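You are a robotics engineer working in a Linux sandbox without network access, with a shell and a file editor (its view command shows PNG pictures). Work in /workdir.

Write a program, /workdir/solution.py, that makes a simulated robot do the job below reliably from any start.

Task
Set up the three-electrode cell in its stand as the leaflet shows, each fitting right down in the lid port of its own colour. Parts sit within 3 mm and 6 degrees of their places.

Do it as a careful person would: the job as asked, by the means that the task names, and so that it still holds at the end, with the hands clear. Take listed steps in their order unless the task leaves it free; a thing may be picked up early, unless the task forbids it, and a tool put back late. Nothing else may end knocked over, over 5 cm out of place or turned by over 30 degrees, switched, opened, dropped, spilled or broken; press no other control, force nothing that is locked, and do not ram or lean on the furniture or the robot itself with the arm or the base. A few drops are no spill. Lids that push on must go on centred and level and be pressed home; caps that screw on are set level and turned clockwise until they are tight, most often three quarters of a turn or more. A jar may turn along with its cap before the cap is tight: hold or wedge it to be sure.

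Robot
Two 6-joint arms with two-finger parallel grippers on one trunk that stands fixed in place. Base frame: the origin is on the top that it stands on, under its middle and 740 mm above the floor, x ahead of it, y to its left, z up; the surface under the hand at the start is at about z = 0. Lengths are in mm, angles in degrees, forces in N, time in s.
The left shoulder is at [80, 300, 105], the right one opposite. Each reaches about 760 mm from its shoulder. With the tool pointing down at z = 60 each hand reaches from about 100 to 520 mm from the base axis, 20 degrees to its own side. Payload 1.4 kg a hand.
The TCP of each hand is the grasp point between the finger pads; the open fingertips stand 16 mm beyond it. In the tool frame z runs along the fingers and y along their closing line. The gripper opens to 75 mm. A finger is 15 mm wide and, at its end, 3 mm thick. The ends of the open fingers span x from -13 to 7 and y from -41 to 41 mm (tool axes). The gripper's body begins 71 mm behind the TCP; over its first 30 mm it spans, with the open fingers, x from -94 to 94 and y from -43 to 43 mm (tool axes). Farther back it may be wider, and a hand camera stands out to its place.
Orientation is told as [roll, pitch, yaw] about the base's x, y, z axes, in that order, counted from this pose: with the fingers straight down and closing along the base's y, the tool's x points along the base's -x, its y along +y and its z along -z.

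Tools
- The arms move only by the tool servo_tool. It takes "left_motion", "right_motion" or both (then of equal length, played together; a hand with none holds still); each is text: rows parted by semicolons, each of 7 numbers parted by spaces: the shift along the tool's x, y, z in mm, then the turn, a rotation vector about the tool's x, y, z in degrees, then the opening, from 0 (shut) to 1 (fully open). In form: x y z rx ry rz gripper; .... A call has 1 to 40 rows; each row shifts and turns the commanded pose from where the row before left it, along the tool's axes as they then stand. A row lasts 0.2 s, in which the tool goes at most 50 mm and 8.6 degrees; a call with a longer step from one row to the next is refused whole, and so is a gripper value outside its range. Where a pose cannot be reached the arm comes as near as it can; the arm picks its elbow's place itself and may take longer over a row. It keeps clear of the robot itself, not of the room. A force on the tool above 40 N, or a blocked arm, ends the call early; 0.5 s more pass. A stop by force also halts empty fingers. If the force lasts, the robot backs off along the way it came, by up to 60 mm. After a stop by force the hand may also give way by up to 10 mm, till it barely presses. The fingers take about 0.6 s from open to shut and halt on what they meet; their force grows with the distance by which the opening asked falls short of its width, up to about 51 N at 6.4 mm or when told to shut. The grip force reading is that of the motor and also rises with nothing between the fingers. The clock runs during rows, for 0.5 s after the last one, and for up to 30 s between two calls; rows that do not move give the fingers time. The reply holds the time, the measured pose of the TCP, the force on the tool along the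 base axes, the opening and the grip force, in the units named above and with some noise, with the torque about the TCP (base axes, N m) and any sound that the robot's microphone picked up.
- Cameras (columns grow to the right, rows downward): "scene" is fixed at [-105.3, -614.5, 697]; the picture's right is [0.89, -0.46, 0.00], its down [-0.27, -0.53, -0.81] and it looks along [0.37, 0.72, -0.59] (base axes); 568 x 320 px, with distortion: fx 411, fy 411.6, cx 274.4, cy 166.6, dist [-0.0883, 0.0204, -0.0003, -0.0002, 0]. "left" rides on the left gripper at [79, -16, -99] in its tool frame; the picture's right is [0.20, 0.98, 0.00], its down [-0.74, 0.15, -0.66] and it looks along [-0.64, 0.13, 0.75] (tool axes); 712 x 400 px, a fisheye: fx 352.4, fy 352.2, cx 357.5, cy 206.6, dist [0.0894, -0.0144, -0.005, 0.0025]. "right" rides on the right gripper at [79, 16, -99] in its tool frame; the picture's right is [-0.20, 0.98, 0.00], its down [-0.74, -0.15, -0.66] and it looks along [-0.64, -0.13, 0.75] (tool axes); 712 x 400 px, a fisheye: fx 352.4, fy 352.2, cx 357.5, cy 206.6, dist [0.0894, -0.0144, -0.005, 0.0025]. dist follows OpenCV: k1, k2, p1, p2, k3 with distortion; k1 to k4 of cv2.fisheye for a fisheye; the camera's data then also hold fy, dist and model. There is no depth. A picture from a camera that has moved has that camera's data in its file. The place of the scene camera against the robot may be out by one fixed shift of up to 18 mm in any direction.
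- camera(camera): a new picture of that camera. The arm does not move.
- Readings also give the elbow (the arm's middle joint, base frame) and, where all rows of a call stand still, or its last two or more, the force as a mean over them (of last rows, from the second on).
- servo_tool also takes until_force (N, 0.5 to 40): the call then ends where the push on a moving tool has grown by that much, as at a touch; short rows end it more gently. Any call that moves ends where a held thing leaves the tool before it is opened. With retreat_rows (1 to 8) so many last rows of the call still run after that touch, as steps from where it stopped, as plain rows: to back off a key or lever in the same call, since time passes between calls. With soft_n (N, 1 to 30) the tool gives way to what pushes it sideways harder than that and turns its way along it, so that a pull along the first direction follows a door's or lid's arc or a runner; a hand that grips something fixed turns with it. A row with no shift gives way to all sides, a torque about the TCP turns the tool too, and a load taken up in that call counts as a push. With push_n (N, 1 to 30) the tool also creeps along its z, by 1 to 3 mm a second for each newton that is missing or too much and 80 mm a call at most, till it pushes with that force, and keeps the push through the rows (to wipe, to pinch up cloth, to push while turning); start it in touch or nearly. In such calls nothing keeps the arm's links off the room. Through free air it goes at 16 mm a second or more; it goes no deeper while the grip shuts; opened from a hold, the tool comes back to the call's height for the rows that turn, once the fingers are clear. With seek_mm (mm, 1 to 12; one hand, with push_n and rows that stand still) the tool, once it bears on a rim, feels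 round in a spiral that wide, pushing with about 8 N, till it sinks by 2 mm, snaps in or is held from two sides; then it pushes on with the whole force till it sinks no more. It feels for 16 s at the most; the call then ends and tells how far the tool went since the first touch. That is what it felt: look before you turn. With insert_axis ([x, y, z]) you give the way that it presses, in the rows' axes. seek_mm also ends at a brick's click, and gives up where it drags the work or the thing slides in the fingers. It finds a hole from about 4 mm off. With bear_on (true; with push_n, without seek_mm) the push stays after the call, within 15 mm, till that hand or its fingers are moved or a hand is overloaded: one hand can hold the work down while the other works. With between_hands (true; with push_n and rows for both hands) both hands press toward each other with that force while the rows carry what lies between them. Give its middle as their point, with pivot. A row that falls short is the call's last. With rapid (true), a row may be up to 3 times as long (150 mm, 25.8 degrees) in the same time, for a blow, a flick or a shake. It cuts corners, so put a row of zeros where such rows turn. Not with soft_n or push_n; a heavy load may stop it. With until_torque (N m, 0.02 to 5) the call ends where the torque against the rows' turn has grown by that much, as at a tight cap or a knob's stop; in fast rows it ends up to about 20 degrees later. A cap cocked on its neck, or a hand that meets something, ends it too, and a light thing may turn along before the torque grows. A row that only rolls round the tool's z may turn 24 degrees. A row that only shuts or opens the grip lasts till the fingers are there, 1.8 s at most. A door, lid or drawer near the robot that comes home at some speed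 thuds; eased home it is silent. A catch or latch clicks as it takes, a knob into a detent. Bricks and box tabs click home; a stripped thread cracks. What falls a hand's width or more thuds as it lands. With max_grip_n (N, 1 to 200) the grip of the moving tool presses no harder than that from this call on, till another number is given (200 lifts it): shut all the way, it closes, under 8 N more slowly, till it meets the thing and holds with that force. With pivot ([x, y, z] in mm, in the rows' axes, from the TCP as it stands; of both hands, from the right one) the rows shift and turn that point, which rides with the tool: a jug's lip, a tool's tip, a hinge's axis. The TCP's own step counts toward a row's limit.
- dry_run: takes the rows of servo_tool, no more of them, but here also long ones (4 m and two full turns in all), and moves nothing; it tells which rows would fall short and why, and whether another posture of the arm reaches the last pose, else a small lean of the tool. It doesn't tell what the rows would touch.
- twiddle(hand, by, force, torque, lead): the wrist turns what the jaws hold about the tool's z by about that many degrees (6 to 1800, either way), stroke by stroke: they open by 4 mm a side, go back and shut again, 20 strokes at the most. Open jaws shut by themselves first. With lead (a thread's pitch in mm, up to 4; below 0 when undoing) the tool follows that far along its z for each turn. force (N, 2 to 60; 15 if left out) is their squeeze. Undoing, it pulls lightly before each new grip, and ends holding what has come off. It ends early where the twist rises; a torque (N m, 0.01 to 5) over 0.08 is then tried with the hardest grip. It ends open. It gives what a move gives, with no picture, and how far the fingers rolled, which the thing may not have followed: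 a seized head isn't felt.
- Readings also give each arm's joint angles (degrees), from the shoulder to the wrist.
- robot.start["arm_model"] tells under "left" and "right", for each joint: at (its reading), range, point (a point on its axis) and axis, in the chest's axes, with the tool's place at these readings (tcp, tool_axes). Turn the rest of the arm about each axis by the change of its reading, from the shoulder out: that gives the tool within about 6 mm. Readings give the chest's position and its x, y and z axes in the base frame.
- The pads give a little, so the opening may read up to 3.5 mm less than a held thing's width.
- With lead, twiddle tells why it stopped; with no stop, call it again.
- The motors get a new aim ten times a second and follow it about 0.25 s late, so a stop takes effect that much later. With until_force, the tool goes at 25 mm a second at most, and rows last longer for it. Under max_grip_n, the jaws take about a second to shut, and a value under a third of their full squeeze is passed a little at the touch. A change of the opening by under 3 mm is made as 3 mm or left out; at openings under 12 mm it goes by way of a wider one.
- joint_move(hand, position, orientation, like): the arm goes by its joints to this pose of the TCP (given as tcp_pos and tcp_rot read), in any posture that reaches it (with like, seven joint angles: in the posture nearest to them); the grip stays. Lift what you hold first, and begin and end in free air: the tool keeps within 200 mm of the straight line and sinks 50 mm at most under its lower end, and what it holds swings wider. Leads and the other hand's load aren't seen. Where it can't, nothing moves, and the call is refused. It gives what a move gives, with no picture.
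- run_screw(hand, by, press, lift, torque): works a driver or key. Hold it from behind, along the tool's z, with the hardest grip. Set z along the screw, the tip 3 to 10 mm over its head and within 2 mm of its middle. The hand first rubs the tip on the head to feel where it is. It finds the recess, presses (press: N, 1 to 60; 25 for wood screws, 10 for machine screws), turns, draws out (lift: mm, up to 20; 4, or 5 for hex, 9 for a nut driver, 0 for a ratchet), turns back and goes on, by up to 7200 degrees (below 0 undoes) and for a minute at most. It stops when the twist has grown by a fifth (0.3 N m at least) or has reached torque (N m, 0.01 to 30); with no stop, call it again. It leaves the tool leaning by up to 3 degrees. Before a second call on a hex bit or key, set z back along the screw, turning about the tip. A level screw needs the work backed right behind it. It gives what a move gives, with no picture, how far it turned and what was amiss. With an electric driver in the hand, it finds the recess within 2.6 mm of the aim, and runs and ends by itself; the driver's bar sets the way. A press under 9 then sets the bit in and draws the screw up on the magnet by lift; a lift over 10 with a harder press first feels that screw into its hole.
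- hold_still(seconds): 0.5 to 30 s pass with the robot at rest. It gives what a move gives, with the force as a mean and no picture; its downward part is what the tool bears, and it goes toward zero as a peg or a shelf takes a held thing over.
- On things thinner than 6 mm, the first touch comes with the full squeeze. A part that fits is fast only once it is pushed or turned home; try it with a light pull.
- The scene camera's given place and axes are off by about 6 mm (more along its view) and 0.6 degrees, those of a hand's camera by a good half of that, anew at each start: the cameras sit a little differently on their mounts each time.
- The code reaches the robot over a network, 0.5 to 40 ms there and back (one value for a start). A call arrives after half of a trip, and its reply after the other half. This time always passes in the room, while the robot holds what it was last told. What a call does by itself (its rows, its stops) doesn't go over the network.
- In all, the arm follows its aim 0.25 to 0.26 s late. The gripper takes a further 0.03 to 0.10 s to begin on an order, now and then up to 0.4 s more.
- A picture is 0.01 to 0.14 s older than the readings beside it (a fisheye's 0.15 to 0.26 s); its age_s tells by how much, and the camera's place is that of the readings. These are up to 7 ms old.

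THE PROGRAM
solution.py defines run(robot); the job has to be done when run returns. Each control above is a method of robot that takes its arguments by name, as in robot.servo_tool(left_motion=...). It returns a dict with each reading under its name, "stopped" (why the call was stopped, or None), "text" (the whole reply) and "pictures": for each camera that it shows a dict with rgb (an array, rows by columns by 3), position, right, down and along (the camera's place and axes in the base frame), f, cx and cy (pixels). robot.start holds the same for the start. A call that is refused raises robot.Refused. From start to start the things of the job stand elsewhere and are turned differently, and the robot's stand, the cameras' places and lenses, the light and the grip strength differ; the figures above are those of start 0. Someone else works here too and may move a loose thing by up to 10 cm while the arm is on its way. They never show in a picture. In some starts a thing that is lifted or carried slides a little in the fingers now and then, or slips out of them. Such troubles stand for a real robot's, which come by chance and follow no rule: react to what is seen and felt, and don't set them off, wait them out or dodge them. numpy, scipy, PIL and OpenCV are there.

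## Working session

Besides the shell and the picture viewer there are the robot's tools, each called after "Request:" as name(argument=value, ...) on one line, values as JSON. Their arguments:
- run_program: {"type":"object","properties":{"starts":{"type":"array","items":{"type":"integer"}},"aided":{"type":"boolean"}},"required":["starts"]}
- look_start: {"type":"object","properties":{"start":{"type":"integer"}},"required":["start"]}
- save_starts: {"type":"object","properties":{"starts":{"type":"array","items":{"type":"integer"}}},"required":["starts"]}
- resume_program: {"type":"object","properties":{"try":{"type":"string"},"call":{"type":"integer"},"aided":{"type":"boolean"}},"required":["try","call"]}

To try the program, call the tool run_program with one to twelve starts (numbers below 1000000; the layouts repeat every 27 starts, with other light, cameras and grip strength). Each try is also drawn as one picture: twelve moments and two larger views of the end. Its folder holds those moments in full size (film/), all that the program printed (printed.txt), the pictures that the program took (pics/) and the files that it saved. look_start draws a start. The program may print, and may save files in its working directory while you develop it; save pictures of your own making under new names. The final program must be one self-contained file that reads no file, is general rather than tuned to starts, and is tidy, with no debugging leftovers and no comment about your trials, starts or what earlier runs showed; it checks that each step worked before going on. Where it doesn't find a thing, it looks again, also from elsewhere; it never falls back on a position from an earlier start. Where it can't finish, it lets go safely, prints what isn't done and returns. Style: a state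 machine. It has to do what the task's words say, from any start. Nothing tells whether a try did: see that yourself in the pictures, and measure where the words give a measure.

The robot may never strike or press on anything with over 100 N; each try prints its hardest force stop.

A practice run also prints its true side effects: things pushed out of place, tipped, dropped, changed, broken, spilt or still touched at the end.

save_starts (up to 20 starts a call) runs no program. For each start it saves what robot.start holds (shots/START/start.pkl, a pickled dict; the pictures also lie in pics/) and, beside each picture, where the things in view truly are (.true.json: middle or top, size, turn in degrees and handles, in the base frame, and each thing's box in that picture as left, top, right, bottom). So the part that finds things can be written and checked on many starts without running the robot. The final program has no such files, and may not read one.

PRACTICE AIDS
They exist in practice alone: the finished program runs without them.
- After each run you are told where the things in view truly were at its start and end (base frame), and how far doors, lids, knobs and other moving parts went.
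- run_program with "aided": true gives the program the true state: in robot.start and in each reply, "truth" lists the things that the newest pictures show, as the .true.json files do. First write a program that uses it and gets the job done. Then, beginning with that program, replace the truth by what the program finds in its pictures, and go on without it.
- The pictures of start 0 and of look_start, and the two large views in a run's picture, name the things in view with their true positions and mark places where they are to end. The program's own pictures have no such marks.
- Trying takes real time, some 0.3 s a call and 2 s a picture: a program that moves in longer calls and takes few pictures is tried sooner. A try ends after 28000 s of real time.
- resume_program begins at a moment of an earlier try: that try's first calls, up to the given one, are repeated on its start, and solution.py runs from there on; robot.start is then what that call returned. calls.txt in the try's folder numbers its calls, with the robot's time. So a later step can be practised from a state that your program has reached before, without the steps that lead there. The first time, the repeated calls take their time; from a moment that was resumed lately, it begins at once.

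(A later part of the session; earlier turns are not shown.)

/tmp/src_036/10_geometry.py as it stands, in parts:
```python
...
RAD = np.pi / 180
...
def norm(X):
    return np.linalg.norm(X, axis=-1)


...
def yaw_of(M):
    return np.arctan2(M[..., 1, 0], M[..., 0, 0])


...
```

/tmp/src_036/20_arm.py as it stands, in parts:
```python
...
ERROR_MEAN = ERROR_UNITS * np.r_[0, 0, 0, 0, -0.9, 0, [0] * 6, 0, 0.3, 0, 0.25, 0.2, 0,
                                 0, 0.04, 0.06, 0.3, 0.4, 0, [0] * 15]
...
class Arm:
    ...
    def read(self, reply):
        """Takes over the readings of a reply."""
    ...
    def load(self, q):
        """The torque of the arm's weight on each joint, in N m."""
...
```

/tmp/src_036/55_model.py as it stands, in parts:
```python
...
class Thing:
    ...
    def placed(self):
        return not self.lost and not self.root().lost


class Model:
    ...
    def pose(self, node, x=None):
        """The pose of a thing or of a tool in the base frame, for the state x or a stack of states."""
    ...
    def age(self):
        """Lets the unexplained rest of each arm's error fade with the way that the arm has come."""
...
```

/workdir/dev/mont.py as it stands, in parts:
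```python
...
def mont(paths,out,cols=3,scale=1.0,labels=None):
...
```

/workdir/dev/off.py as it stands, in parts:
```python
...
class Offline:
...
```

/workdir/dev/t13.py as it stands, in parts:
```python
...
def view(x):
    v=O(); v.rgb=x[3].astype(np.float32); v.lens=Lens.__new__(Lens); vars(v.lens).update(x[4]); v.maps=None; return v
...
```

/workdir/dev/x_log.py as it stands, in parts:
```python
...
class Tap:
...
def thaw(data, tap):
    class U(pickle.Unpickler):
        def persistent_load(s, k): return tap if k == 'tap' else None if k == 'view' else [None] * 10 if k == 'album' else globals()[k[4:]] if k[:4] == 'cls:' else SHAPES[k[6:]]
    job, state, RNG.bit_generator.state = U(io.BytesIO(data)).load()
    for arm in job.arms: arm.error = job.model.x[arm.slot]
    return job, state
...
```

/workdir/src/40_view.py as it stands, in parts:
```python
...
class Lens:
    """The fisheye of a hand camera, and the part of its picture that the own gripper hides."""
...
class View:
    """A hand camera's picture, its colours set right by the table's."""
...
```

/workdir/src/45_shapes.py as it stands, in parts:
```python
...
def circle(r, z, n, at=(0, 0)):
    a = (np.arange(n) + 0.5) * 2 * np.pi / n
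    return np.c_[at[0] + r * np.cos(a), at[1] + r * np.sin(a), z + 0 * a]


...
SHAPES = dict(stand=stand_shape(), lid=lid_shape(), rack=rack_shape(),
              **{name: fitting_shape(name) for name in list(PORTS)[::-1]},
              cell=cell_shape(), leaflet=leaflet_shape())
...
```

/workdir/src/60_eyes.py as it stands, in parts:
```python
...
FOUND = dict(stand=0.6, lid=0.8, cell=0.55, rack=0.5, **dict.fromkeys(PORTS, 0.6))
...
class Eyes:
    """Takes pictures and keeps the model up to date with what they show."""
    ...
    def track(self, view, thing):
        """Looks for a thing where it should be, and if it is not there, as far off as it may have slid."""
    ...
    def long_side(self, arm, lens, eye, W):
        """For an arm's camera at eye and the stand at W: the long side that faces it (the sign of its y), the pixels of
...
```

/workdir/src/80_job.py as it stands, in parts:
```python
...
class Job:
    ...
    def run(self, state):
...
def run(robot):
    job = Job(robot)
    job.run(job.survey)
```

Request:
run_program(starts=[30,23,20,3,26,1,22,9], aided=true)

```text
start 30: the program ran to its end; ended at 661 s after 252 calls; force stops 0; side effects: none; picture: runs/038_start30/film.png
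truly, at the start (base frame, mm): cell stand middle [285.0, 345.0, 18.0], turned 163.0 degrees; glass cell middle [410.0, 265.0, 35.0], turned -128.0 degrees; cell lid middle [456.0, 440.0, 10.0], turned -57.0 degrees; gas tube middle [96.0, 117.0, 66.0], turned -142.0 degrees; reference electrode middle [127.0, 142.0, 80.0], turned -142.0 degrees; working electrode middle [190.0, 191.0, 87.0], turned -142.0 degrees; cap middle [283.0, -368.0, 129.0], turned -125.0 degrees; lab bottle middle [283.0, -368.0, 68.0], turned -125.0 degrees; leaflet middle [563.0, 140.0, 133.0], turned -131.0 degrees; electrode holder middle [159.0, 166.0, 39.0], turned -142.0 degrees; conical flask middle [198.0, -453.0, 73.0], turned -135.0 degrees
truly, at the end (base frame, mm): cell stand middle [285.0, 345.0, 18.0], turned 163.0 degrees; glass cell middle [285.0, 346.0, 50.0], turned -97.0 degrees; cell lid middle [285.0, 346.0, 85.0], turned 164.0 degrees; port stopper middle [290.0, 363.0, 94.0], turned 8.0 degrees; gas tube middle [281.0, 329.0, 83.0], turned -10.0 degrees; reference electrode middle [269.0, 351.0, 97.0], turned -61.0 degrees; working electrode middle [286.0, 346.0, 104.0], turned -148.0 degrees; cap middle [283.0, -368.0, 129.0], turned -125.0 degrees; lab bottle middle [283.0, -368.0, 68.0], turned -125.0 degrees; conical flask middle [198.0, -453.0, 73.0], turned -135.0 degrees; electrode holder middle [159.0, 166.0, 39.0], turned -142.0 degrees; leaflet middle [563.0, 140.0, 133.0], turned -131.0 degrees
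   LET GO ('lid', 'carry', 7) of 26 [362.6, 377.5, 128.1] [([392.0, 376.0, 17.0], 19)]
Setback: the left arm stopped short (test: let go).
Setback: the lid is not where it was.
The cell is set up.
todo [] calls 251 pics 84 real 1132 cpu 123 MB 698 {'ser': 839, 'cam': 158}

start 23: the program ran to its end; ended at 408 s after 153 calls; force stops 0; side effects: none; picture: runs/038_start23/film.png
truly, at the start (base frame, mm): cell stand middle [250.0, -259.0, 18.0], turned -103.0 degrees; glass cell middle [356.0, -127.0, 35.0], turned 70.0 degrees; cell lid middle [290.0, -25.0, 10.0], turned 177.0 degrees; reference electrode middle [149.0, -529.0, 80.0], turned -86.0 degrees; working electrode middle [144.0, -450.0, 87.0], turned -86.0 degrees; leaflet middle [516.0, -312.0, 133.0], turned -90.0 degrees; box of nitrile gloves middle [610.0, 250.0, 33.0], turned -86.0 degrees; electrode holder middle [146.0, -490.0, 39.0], turned -86.0 degrees
truly, at the end (base frame, mm): cell stand middle [250.0, -259.0, 18.0], turned -103.0 degrees; glass cell middle [250.0, -259.0, 50.0], turned 26.0 degrees; cell lid middle [280.0, -121.0, 10.0], turned 106.0 degrees; port stopper middle [146.0, -490.0, 77.0], turned -86.0 degrees; gas tube middle [152.0, -569.0, 66.0], turned -86.0 degrees; counter electrode middle [141.0, -410.0, 73.0], turned -86.0 degrees; reference electrode middle [149.0, -529.0, 80.0], turned -86.0 degrees; working electrode middle [144.0, -450.0, 87.0], turned -86.0 degrees; electrode holder middle [146.0, -490.0, 39.0], turned -86.0 degrees; leaflet middle [516.0, -312.0, 133.0], turned -90.0 degrees; box of nitrile gloves middle [610.0, 250.0, 33.0], turned -86.0 degrees
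   LET GO ('lid', 'carry', 11) of 19 [253.5, -254.2, 144.6] [([280.0, -121.0, 10.0], 180)]
Setback: the right arm stopped short (test: let go).
Setback: the lid is not where it was.
Setback: the lid is not to be found.
Setback: the lid is not to be found.
Setback: the lid is not to be found.
Not done: lid, black, yellow, red, blue, green.
todo ['lid', 'black', 'yellow', 'red', 'blue', 'green'] calls 152 pics 61 real 641 cpu 78 MB 663 {'ser': 432, 'cam': 116}

start 20: the program ran to its end; ended at 550 s after 228 calls; force stops 0; side effects: none; picture: runs/038_start20/film.png
truly, at the start (base frame, mm): cell stand middle [256.0, 186.0, 18.0], turned -44.0 degrees; glass cell middle [346.0, 370.0, 35.0], turned -42.0 degrees; cell lid middle [201.0, 390.0, 10.0], turned 143.0 degrees; port stopper middle [276.0, -178.0, 77.0], turned -54.0 degrees; gas tube middle [323.0, -243.0, 66.0], turned -54.0 degrees; counter electrode middle [230.0, -113.0, 73.0], turned -54.0 degrees; reference electrode middle [300.0, -211.0, 80.0], turned -54.0 degrees; working electrode middle [253.0, -146.0, 87.0], turned -54.0 degrees; leaflet middle [565.0, 210.0, 133.0], turned -94.0 degrees; electrode holder middle [276.0, -178.0, 39.0], turned -54.0 degrees; cap middle [660.0, -360.0, 129.0], turned -80.0 degrees; lab bottle middle [660.0, -360.0, 68.0], turned -80.0 degrees; conical flask middle [660.0, -480.0, 73.0], turned -90.0 degrees; box of nitrile gloves middle [660.0, 600.0, 33.0], turned -86.0 degrees
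truly, at the end (base frame, mm): cell stand middle [256.0, 186.0, 18.0], turned -44.0 degrees; glass cell middle [256.0, 186.0, 50.0], turned -53.0 degrees; cell lid middle [255.0, 186.0, 85.0], turned -45.0 degrees; gas tube middle [268.0, 198.0, 83.0], turned -33.0 degrees; counter electrode middle [243.0, 198.0, 90.0], turned -13.0 degrees; reference electrode middle [268.0, 174.0, 97.0], turned -9.0 degrees; working electrode middle [255.0, 186.0, 104.0], turned -33.0 degrees; electrode holder middle [276.0, -178.0, 39.0], turned -54.0 degrees; leaflet middle [565.0, 210.0, 133.0], turned -94.0 degrees; cap middle [660.0, -360.0, 129.0], turned -80.0 degrees; lab bottle middle [660.0, -360.0, 68.0], turned -80.0 degrees
   LET GO ('lid', 'carry', 10) of 35 [253.8, 292.1, 122.7] [([248.0, 330.0, 10.0], 0)]
Setback: the left arm stopped short (test: let go).
Setback: the lid is not where it was.
The cell is set up.
todo [] calls 227 pics 82 real 915 cpu 85 MB 735 {'ser': 671, 'cam': 148}

start 3: the program ran to its end; ended at 695 s after 270 calls; force stops 0; side effects: none; picture: runs/038_start3/film.png
truly, at the start (base frame, mm): cell stand middle [285.0, 345.0, 18.0], turned 163.0 degrees; glass cell middle [410.0, 265.0, 35.0], turned -128.0 degrees; cell lid middle [456.0, 440.0, 10.0], turned -57.0 degrees; reference electrode middle [127.0, 142.0, 80.0], turned -142.0 degrees; working electrode middle [190.0, 191.0, 87.0], turned -142.0 degrees; cap middle [283.0, -368.0, 129.0], turned -125.0 degrees; lab bottle middle [283.0, -368.0, 68.0], turned -125.0 degrees; leaflet middle [563.0, 140.0, 133.0], turned -131.0 degrees; electrode holder middle [159.0, 166.0, 39.0], turned -142.0 degrees; conical flask middle [198.0, -453.0,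 73.0], turned -135.0 degrees
truly, at the end (base frame, mm): cell stand middle [285.0, 345.0, 18.0], turned 163.0 degrees; glass cell middle [284.0, 346.0, 50.0], turned -123.0 degrees; cell lid middle [285.0, 346.0, 85.0], turned -18.0 degrees; port stopper middle [279.0, 330.0, 94.0], turned -3.0 degrees; gas tube middle [290.0, 363.0, 83.0], turned 0.0 degrees; reference electrode middle [301.0, 341.0, 97.0], turned -68.0 degrees; working electrode middle [285.0, 346.0, 104.0], turned -151.0 degrees; cap middle [283.0, -368.0, 129.0], turned -125.0 degrees; lab bottle middle [283.0, -368.0, 68.0], turned -125.0 degrees; conical flask middle [198.0, -453.0, 73.0], turned -135.0 degrees; electrode holder middle [159.0, 166.0, 39.0], turned -142.0 degrees; leaflet middle [563.0, 140.0, 133.0], turned -131.0 degrees
   LET GO ('lid', 'carry', 6) of 16 [323.2, 364.3, 142.6] [([380.0, 400.0, 12.0], 6)]
Setback: the left arm stopped short (test: let go).
Setback: the lid is not where it was.
   TEXT 65 ['stopped in row 13 (left hand): the held thing left the tool; the commanded pose is now the measured one']
Setback: the left arm stopped short (stopped in row 13 (left hand): the held thing left the tool; the commanded pose is now the measured one).
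Setback: the lid is not where it was.
The cell is set up.
todo [] calls 269 pics 88 real 1117 cpu 124 MB 741 {'ser': 823, 'cam': 159}

start 26: the program ran to its end; ended at 593 s after 239 calls; force stops 0; side effects: none; picture: runs/038_start26/film.png
truly, at the start (base frame, mm): cell stand middle [333.0, 274.0, 18.0], turned -62.0 degrees; glass cell middle [483.0, 372.0, 35.0], turned -45.0 degrees; cell lid middle [433.0, 492.0, 10.0], turned 56.0 degrees; gas tube middle [129.0, 20.0, 66.0], turned -132.0 degrees; counter electrode middle [236.0, 138.0, 73.0], turned -132.0 degrees; reference electrode middle [156.0, 50.0, 80.0], turned -132.0 degrees; working electrode middle [210.0, 109.0, 87.0], turned -132.0 degrees; cap middle [318.0, -332.0, 129.0], turned -126.0 degrees; lab bottle middle [318.0, -332.0, 68.0], turned -126.0 degrees; conical flask middle [233.0, -417.0, 73.0], turned -135.0 degrees; leaflet middle [648.0, 110.0, 133.0], turned -120.0 degrees; electrode holder middle [183.0, 79.0, 39.0], turned -132.0 degrees
truly, at the end (base frame, mm): cell stand middle [333.0, 274.0, 18.0], turned -62.0 degrees; glass cell middle [334.0, 274.0, 50.0], turned -57.0 degrees; cell lid middle [334.0, 275.0, 85.0], turned -63.0 degrees; port stopper middle [318.0, 267.0, 94.0], turned -20.0 degrees; gas tube middle [350.0, 283.0, 83.0], turned -19.0 degrees; counter electrode middle [326.0, 290.0, 90.0], turned -87.0 degrees; reference electrode middle [342.0, 259.0, 97.0], turned -52.0 degrees; working electrode middle [334.0, 275.0, 104.0], turned -124.0 degrees; cap middle [318.0, -332.0, 129.0], turned -126.0 degrees; conical flask middle [233.0, -417.0, 73.0], turned -135.0 degrees; lab bottle middle [318.0, -332.0, 68.0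], turned -126.0 degrees; electrode holder middle [183.0, 79.0, 39.0], turned -132.0 degrees; notebook middle [-7.0, -658.0, 7.0], turned -51.0 degrees
   LET GO ('lid', 'carry', 6) of 23 [400.4, 362.8, 118.2] [([431.0, 436.0, 10.0], 0)]
Setback: the left arm stopped short (test: let go).
Setback: the lid is not where it was.
The cell is set up.
todo [] calls 238 pics 86 real 1023 cpu 110 MB 726 {'ser': 736, 'cam': 165}

start 1: the program ran to its end; ended at 566 s after 237 calls; force stops 0; side effects: none; picture: runs/038_start1/film.png
truly, at the start (base frame, mm): cell stand middle [353.0, 225.0, 18.0], turned 118.0 degrees; glass cell middle [501.0, 261.0, 35.0], turned -131.0 degrees; cell lid middle [511.0, 386.0, 10.0], turned 138.0 degrees; gas tube middle [146.0, 14.0, 66.0], turned -152.0 degrees; counter electrode middle [288.0, 88.0, 73.0], turned -152.0 degrees; reference electrode middle [181.0, 32.0, 80.0], turned -152.0 degrees; working electrode middle [252.0, 70.0, 87.0], turned -152.0 degrees; cap middle [283.0, -368.0, 129.0], turned -125.0 degrees; lab bottle middle [283.0, -368.0, 68.0], turned -125.0 degrees; conical flask middle [198.0, -453.0, 73.0], turned -135.0 degrees; leaflet middle [614.0, 62.0, 133.0], turned -149.0 degrees; electrode holder middle [217.0, 51.0, 39.0], turned -152.0 degrees
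truly, at the end (base frame, mm): cell stand middle [353.0, 225.0, 18.0], turned 118.0 degrees; glass cell middle [353.0, 226.0, 50.0], turned -126.0 degrees; cell lid middle [354.0, 226.0, 85.0], turned 117.0 degrees; port stopper middle [369.0, 234.0, 94.0], turned -19.0 degrees; gas tube middle [338.0, 219.0, 83.0], turned -117.0 degrees; counter electrode middle [362.0, 211.0, 90.0], turned -99.0 degrees; reference electrode middle [346.0, 242.0, 97.0], turned -101.0 degrees; working electrode middle [354.0, 227.0, 104.0], turned -150.0 degrees; cap middle [283.0, -368.0, 129.0], turned -125.0 degrees; lab bottle middle [283.0, -368.0, 68.0], turned -125.0 degrees; conical flask middle [198.0, -453.0, 73.0], turned -135.0 degrees; electrode holder middle [217.0, 51.0, 39.0], turned -152.0 degrees
   LET GO ('lid', 'carry', 8) of 17 [371.1, 232.1, 138.4] [([435.0, 275.0, 10.0], 0)]
Setback: the left arm stopped short (test: let go).
Setback: the lid is not where it was.
The cell is set up.
todo [] calls 236 pics 87 real 959 cpu 104 MB 717 {'ser': 685, 'cam': 158}

start 22: the program ran to its end; ended at 574 s after 239 calls; force stops 0; side effects: none; picture: runs/038_start22/film.png
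truly, at the start (base frame, mm): cell stand middle [313.0, 234.0, 18.0], turned -145.0 degrees; glass cell middle [554.0, 248.0, 35.0], turned -27.0 degrees; cell lid middle [499.0, 337.0, 10.0], turned 105.0 degrees; port stopper middle [339.0, 81.0, 77.0], turned -130.0 degrees; gas tube middle [287.0, 20.0, 66.0], turned -130.0 degrees; counter electrode middle [390.0, 142.0, 73.0], turned -130.0 degrees; reference electrode middle [313.0, 50.0, 80.0], turned -130.0 degrees; working electrode middle [364.0, 111.0, 87.0], turned -130.0 degrees; cap middle [283.0, -368.0, 129.0], turned -125.0 degrees; lab bottle middle [283.0, -368.0, 68.0], turned -125.0 degrees; electrode holder middle [339.0, 81.0, 39.0], turned -130.0 degrees; leaflet middle [564.0, 20.0, 133.0], turned -137.0 degrees; conical flask middle [198.0, -453.0, 73.0], turned -135.0 degrees
truly, at the end (base frame, mm): cell stand middle [313.0, 234.0, 18.0], turned -145.0 degrees; glass cell middle [313.0, 234.0, 50.0], turned -40.0 degrees; cell lid middle [313.0, 235.0, 85.0], turned -145.0 degrees; port stopper middle [304.0, 249.0, 94.0], turned -15.0 degrees; gas tube middle [323.0, 221.0, 83.0], turned -118.0 degrees; counter electrode middle [328.0, 244.0, 90.0], turned -76.0 degrees; reference electrode middle [299.0, 225.0, 97.0], turned -105.0 degrees; working electrode middle [314.0, 235.0, 104.0], turned -97.0 degrees; cap middle [283.0, -368.0, 129.0], turned -125.0 degrees; lab bottle middle [283.0, -368.0, 68.0], turned -125.0 degrees; conical flask middle [198.0, -453.0, 73.0], turned -135.0 degrees; electrode holder middle [339.0, 81.0, 39.0], turned -130.0 degrees
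   LET GO ('lid', 'carry', 7) of 22 [378.2, 268.2, 136.5] [([421.0, 292.0, 10.0], 0)]
Setback: the left arm stopped short (test: let go).
Setback: the lid is not where it was.
The cell is set up.
todo [] calls 238 pics 82 real 1002 cpu 97 MB 781 {'ser': 738, 'cam': 157}

start 9: the program ran to its end; ended at 386 s after 142 calls; force stops 0; side effects: none; picture: runs/038_start9/film.png
truly, at the start (base frame, mm): cell stand middle [236.0, 209.0, 18.0], turned -27.0 degrees; glass cell middle [171.0, 343.0, 35.0], turned 77.0 degrees; cell lid middle [195.0, 533.0, 10.0], turned 35.0 degrees; gas tube middle [227.0, -98.0, 66.0], turned -59.0 degrees; counter electrode middle [144.0, 38.0, 73.0], turned -59.0 degrees; reference electrode middle [206.0, -64.0, 80.0], turned -59.0 degrees; working electrode middle [165.0, 4.0, 87.0], turned -59.0 degrees; leaflet middle [601.0, 108.0, 133.0], turned -110.0 degrees; lab bottle middle [660.0, -260.0, 68.0], turned -80.0 degrees; conical flask middle [660.0, -380.0, 73.0], turned -90.0 degrees; electrode holder middle [186.0, -30.0, 39.0], turned -59.0 degrees
truly, at the end (base frame, mm): cell stand middle [236.0, 209.0, 18.0], turned -27.0 degrees; glass cell middle [236.0, 209.0, 50.0], turned -17.0 degrees; cell lid middle [235.0, 351.0, 10.0], turned -129.0 degrees; gas tube middle [227.0, -98.0, 66.0], turned -59.0 degrees; counter electrode middle [144.0, 38.0, 73.0], turned -59.0 degrees; reference electrode middle [206.0, -64.0, 80.0], turned -59.0 degrees; working electrode middle [165.0, 4.0, 87.0], turned -59.0 degrees; electrode holder middle [186.0, -30.0, 39.0], turned -59.0 degrees; cap middle [660.0, -260.0, 129.0], turned -80.0 degrees
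   LET GO ('lid', 'carry', 9) of 22 [279.7, 310.8, 118.0] [([235.0, 351.0, 10.0], 180)]
Setback: the left arm stopped short (test: let go).
Setback: the lid is not where it was.
Setback: the lid is not to be found.
Setback: the lid is not to be found.
Setback: the lid is not to be found.
Not done: lid, black, yellow, red, blue, green.
todo ['lid', 'black', 'yellow', 'red', 'blue', 'green'] calls 141 pics 58 real 584 cpu 69 MB 656 {'ser': 392, 'cam': 110}
```

```bash
cd /workdir; head -90 runs/038_start3/notes.txt | grep -v -E "truth|stroke|offset|down|grip miss|width" | cut -c1-170; grep -h "label" runs/03[4-8]*/notes.txt | awk '{printf "%.1f ", $3}'; echo; grep -l "held thing left" runs/*/printed.txt | wc -l; for f in $(grep -l "held thing left" runs/*/printed.txt); do d=$(dirname $f); echo -n "$(basename $d):"; [ -f $d/notes.txt ] && grep -A3 "STOP.*held thing left" $d/notes.txt | grep -o -E "recover [a-z]+" | cut -d' ' -f2 | tr '\n' ','; echo -n " "; done
```

```text
0 -- survey None
4    look l sta+ lid+ cel+
6    look r sta-
8    look l sta+ lid+ cel+
10    look r 
12    look r sta+ gre+ red+ bla+ rac+ cel-
12 -- choose None
12 left tilt 20 rise 62
12 -- approach cell
14    look l lid+
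16    look l lid+ cel+
16 -- grasp cell
20 -- lift cell
21 -- carry cell
23       fit cell 0.77 n162 su0 [ 0.2  0.2  0.  -0.   0.1 -0. ]
23    look l sta+ cel+
25       fit cell 0.43 n146 su3 [-0.4  0.1 -0.2 -0.1 -0.3 -0. ]
25       fit cell 0.22 n146 su22 [  6.8  -0.9 -13.9  -1.3 -10.   -0. ]
25       fit cell 0.29 n162 su2 [ 1.  -0.1 -3.7 -0.2 -2.5 -0. ]
25       fit cell 0.28 n175 su3 [ 1.4 -0.1  6.3 -0.3 -2.7 -0. ]
25    look r sta+ gre+ red+ rac+ cel-
25 -- align cell
27       fit cell 0.46 n135 su1 [-0.7  0.3 -0.7  0.1  0.1  0. ]
27    look r sta+ gre+ red+ rac+ cel+
28       fit cell 0.73 n164 su0 [ 0.1 -0.1 -0.  -0.  -0.   0.1]
28    look l sta+ cel+
31       fit cell 0.42 n136 su0 [-0.   0.1 -0.1 -0.   0.   0. ]
31       fit cell 0.42 n136 su0 [ 0.   0.1 -0.3 -0.   0.   0. ]
31       fit cell 0.22 n108 su5 [ 9.9 -1.3 -0.1 -1.2 -9.3  0. ]
31       fit cell 0.24 n80 su9 [ 12.9  -1.8  -4.   -1.6 -12.   -0. ]
31    look r sta+ gre+ red+ rac+ cel-
31 -- enter cell
33 entered [-0.27  0.15 12.69] [-0.6 -0.1 -1.5]
34       fit cell 0.23 n103 su10 [-6.1  0.8 -3.1  0.6  5.  -0. ]
34       fit cell 0.28 n103 su7 [-10.8   1.6  -4.5   1.3   8.7   0. ]
34       fit cell 0.43 n88 su3 [ 6.3 -1.1 -5.  -0.8 -4.6 -0.1]
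34       fit cell 0.37 n73 su5 [-8.2  1.2  6.3  0.8  6.8  0. ]
34    look r sta+ gre+ red+ rac+
34 seen [-0.28  0.12 12.71] lean 0.2
34 -- lower cell
36       fit cell 0.43 n69 su2 [ 1.9 -0.2 -1.2  0.1 -0.1 -0.1]
36       fit cell 0.26 n69 su4 [-8.3  1.  -3.8  1.   7.7 -0. ]
36       fit cell 0.31 n59 su5 [-11.3   1.6  -1.3   1.5  10.7  -0. ]
36       fit cell 0.33 n64 su22 [  5.8  -1.  -14.3  -1.3 -11.9  -0.1]
36    look r sta+ gre+ red+ rac+
36 seen [-0.41  0.25  0.61] lean 0.1 lid 140.8 [-136.3 -141.5]
36 -- release cell
38 -- check cell
39    look l sta+ lid+ cel+
40    look r sta+ gre+ red+ rac+ cel-
40 sits cell [-0.16  0.16  0.27] lean 0.2 lid 140.8 [-136.3 -141.4]
40 -- choose cell
40 label -1.0
40 left tilt 20 rise 44
40 -- approach lid
42    look l 
44    look l lid+
44 -- grasp lid
46 -- lift lid
47 -- carry lid
47    LET GO ('lid', 'carry', 6) of 16 [323.2, 364.3, 142.6] [([380.0, 400.0, 12.0], 6)]
48    STOP 48 test: let go
7.0 -1.0 -1.0 6.3 6.5 6.5 6.5 6.5 8.1 8.3 -1.2 -1.2 1.9 1.9 1.9 1.9 1.9 1.9 1.9 1.9 1.9 1.9 1.9 -1.8 -3.8 -1.3 -1.3 -7.0 -7.0 1.4 1.4 1.3 6.0 6.0 -1.0 -1.0 -1.0 6.9 6.9 7.0 
10
025_start2009:cell,lid, 027_start2014: 028_start3026: 032_start25: 033_start15: 033_start4: 034_start4050: 034_start4066: 034_start4073: 038_start3: 
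```

```bash
cd /workdir/dev; cat > t76.py <<'E'
from off import *
import sys
name=sys.argv[1]; stop=int(sys.argv[2]); ims=[];labs=[]
old=Eyes.read_label
def rl(self,view,M):
    eye=self.model.eye(view.arm); side,uv,legible=self.long_side(view.arm,view.lens,eye,eye@M); was=self.label; old(self,view,M)
    if legible>0:
        level=cv2.remap(view.rgb,uv[None].astype(np.float32),None,cv2.INTER_LINEAR)[0].mean(1); c=self.robot.robot.k
        print(c,view.arm.side,'side',side,'leg %.2f'%legible,'mid %.0f ends %.0f %.0f'%(level[:93].mean(),level[93:117].mean(),level[117:].mean()),'vote %.2f'%(self.label-was),'d %.0f'%norm(M[:3,3]))
        im=cv2.resize(view.rgb.clip(0,255).astype(np.uint8)[:,:,::-1],None,fx=4,fy=4,interpolation=cv2.INTER_CUBIC); im2=im.copy()
        for p in uv: cv2.circle(im2,tuple(((p*4+1.5)*16).astype(int)),14,(255,0,255),-1,cv2.LINE_AA,4)
        for i in im,im2: ims.append(cv2.getRectSubPix(i,(600,400),tuple((uv.mean(0)*4).astype(float)))[::-1,::-1].copy()); labs.append(str(c))
Eyes.read_label=rl
r=Offline(name,0); cs=sorted({s[0] for s in r.snaps if s[0]<stop})
for a,b in zip(cs,cs[1:]+[stop]):
    r=Offline(name,0); c,state,data=[s for s in r.snaps if s[0]==a][0]; r.k=c; r.stop=b
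    tap=Tap(r); tap.job,state=thaw(data,tap); import off; off.note=lambda *w:0
    try: tap.job.run(getattr(tap.job,state))
    except Done: pass
mont(ims,'/tmp/m.png',2,1,labs)
E
python3 t76.py 038_start3 41 2>&1 | tail -12
```

```text
-- release cell
-- check cell
-- check cell
sits cell [-0.16  0.16  0.27] lean 0.2 lid 140.8 [-136.3 -141.4]
-- choose cell
label -1.0
left tilt 20 rise 44
-- approach lid
-- choose cell
label -1.0
left tilt 20 rise 44
-- approach lid
```

View /tmp/m.png

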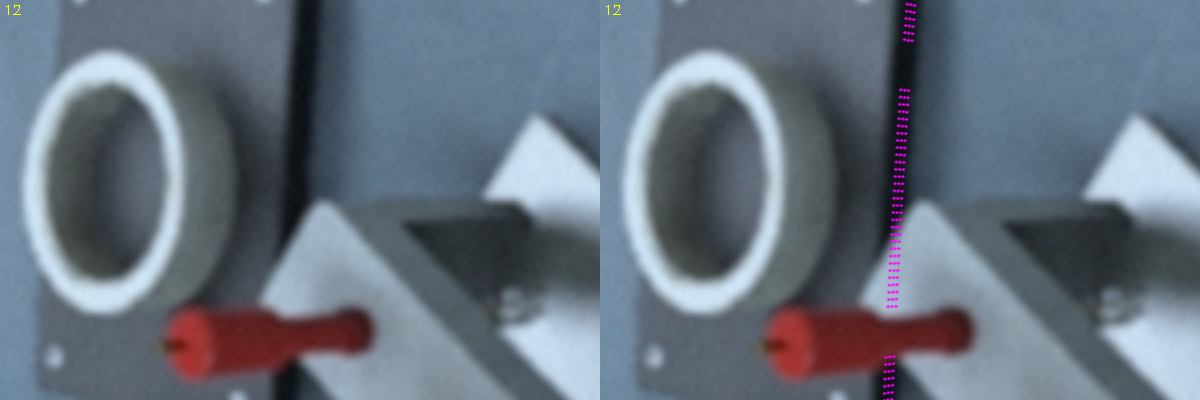

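```bash
cd /workdir/dev; cat > t77.py <<'E'
from off import *
import sys,json
def truth_yaw(n):
    for f in glob.glob('/workdir/shots/%d/**/*.true.json'%(n%27),recursive=True):
        d=json.load(open(f)); d=d if isinstance(d,list) else d.get('things') or list(d.values())[0]
        for t in d:
            if t['name']=='cell stand': return t['yaw']*RAD
out=[]
for d in sorted(glob.glob('/workdir/runs/03[1-8]_start*/log.pkl'))[int(sys.argv[1])::2]:
    name=d.split('/')[-2]; r=Offline(name,0); last={}; ty=truth_yaw(int(name.split('start')[1]))
    if r.base: continue
    for k,(fn,kw,rep) in enumerate(r.log[:90]):
        if fn!='camera':
            for s in('left','right'):
                if s+'_tcp_pos' in rep: last[s]=rep
            continue
        c=k+1; sn=[s for s in r.snaps if s[0]<=c and s[0]>0]
        if not sn: continue
        try: j,_=thaw(sn[-1][2],Tap(r))
        except Exception: break
        if len(j.model.x)!=2*len(ERROR_MEAN)+6*len(SHAPES) or 'lid' not in j.todo: break
        if any(not j.things[n].placed() for n in FOUND): continue
        for a in j.arms:
            if a.side in last: a.read(last[a.side])
        arm=[a for a in j.arms if a.side==kw['camera']][0]; j.model.age(); eye=j.model.eye(arm); W=j.model.pose(j.things['stand'])
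        if j.eyes.long_side(arm,Lens(rep['pictures'][arm.side],arm),eye,W)[2]<=0: continue
        v=View(rep['pictures'][arm.side],arm); got=[]; j.eyes.read_label=lambda view,M: got.append(M); j.eyes.track(v,j.things['stand'])
        if not got: continue
        eye=j.model.eye(arm); side,uv,leg=j.eyes.long_side(arm,v.lens,eye,eye@got[0])
        if leg<=0: continue
        level=cv2.remap(v.rgb,uv[None].astype(np.float32),None,cv2.INTER_LINEAR)[0].mean(1)
        has=side*np.cos(yaw_of(eye@got[0])-ty)<0
        out.append((name,c,has,leg,level))
pickle.dump(out,open('/tmp/t77_%s.pkl'%sys.argv[1],'wb'))
E
(timeout 570 python3 t77.py 0 > /tmp/o0 2>&1 & timeout 570 python3 t77.py 1 > /tmp/o1 2>&1; wait); cat /tmp/o0 /tmp/o1 | tail -5; cat > t78.py <<'E'
import pickle,numpy as np
O=pickle.load(open('/tmp/t77_0.pkl','rb'))+pickle.load(open('/tmp/t77_1.pkl','rb'))
np.set_printoptions(suppress=True)
for has in True,False:
    S=[o for o in O if o[2]==has]; L=np.array([o[4] for o in S]); ends=L[:,93:].mean(1)
    F=np.c_[L[:,:45].mean(1)-ends,L[:,48:93].mean(1)-ends,L[:,:93].mean(1)-ends,L[:,93:117].mean(1),L[:,117:].mean(1),[o[3] for o in S]]
    print(has,len(S),'left right all end1 end2 legible'); print(np.percentile(F,[0,2,10,50,90,98,100],axis=0).round(1))
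    for k in np.argsort(F[:,2]*(1 if has else -1))[:5]: print('   ',S[k][:2],F[k].round(1))
E
python3 t78.py
```

```text
True 104 left right all end1 end2 legible
[[17.8 20.  19.5 19.6 16.   0.2]
 [19.8 23.  22.4 19.8 17.3  0.2]
 [27.5 26.2 32.3 20.8 19.   0.8]
 [35.9 36.6 36.8 27.5 27.1  1.3]
 [44.8 47.8 41.5 49.1 50.2  2.3]
 [51.3 50.9 44.9 77.2 84.5  2.6]
 [52.8 56.5 48.9 88.8 88.9  2.7]]
    ('038_start23', 47) [18.  21.3 19.5 77.6 84.7  0.2]
    ('032_start23', 55) [17.8 26.4 22.  75.9 86.7  0.2]
    ('037_start23', 45) [19.6 25.  22.2 77.3 88.9  0.2]
    ('031_start1', 34) [28.9 20.  24.7 33.9 33.   0.3]
    ('031_start1', 36) [27.7 27.9 28.1 23.1 31.6  1.6]
False 104 left right all end1 end2 legible
[[-6.5 -5.8 -5.2 16.3 16.1  0.1]
 [-6.1 -3.9 -3.9 17.3 17.8  0.3]
 [-3.3 -2.4 -2.6 19.8 19.5  0.5]
 [-0.7  0.2 -0.2 25.3 26.   1.6]
 [ 1.9  3.4  2.1 40.9 42.9  2.3]
 [ 3.1  4.7  3.3 55.6 69.   2.7]
 [ 3.6  5.9  3.7 56.6 70.3  2.8]]
    ('037_start25', 35) [ 1.4  5.9  3.7 30.8 37.7  0.8]
    ('032_start2', 75) [ 2.2  4.7  3.4 31.7 33.6  0.8]
    ('032_start5', 50) [ 3.4  3.1  3.3 22.3 24.   1.7]
    ('032_start2', 79) [ 3.1  3.6  3.3 30.4 33.4  0.9]
    ('032_start2', 73) [ 2.1  4.3  3.1 31.5 32.9  0.8]
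```

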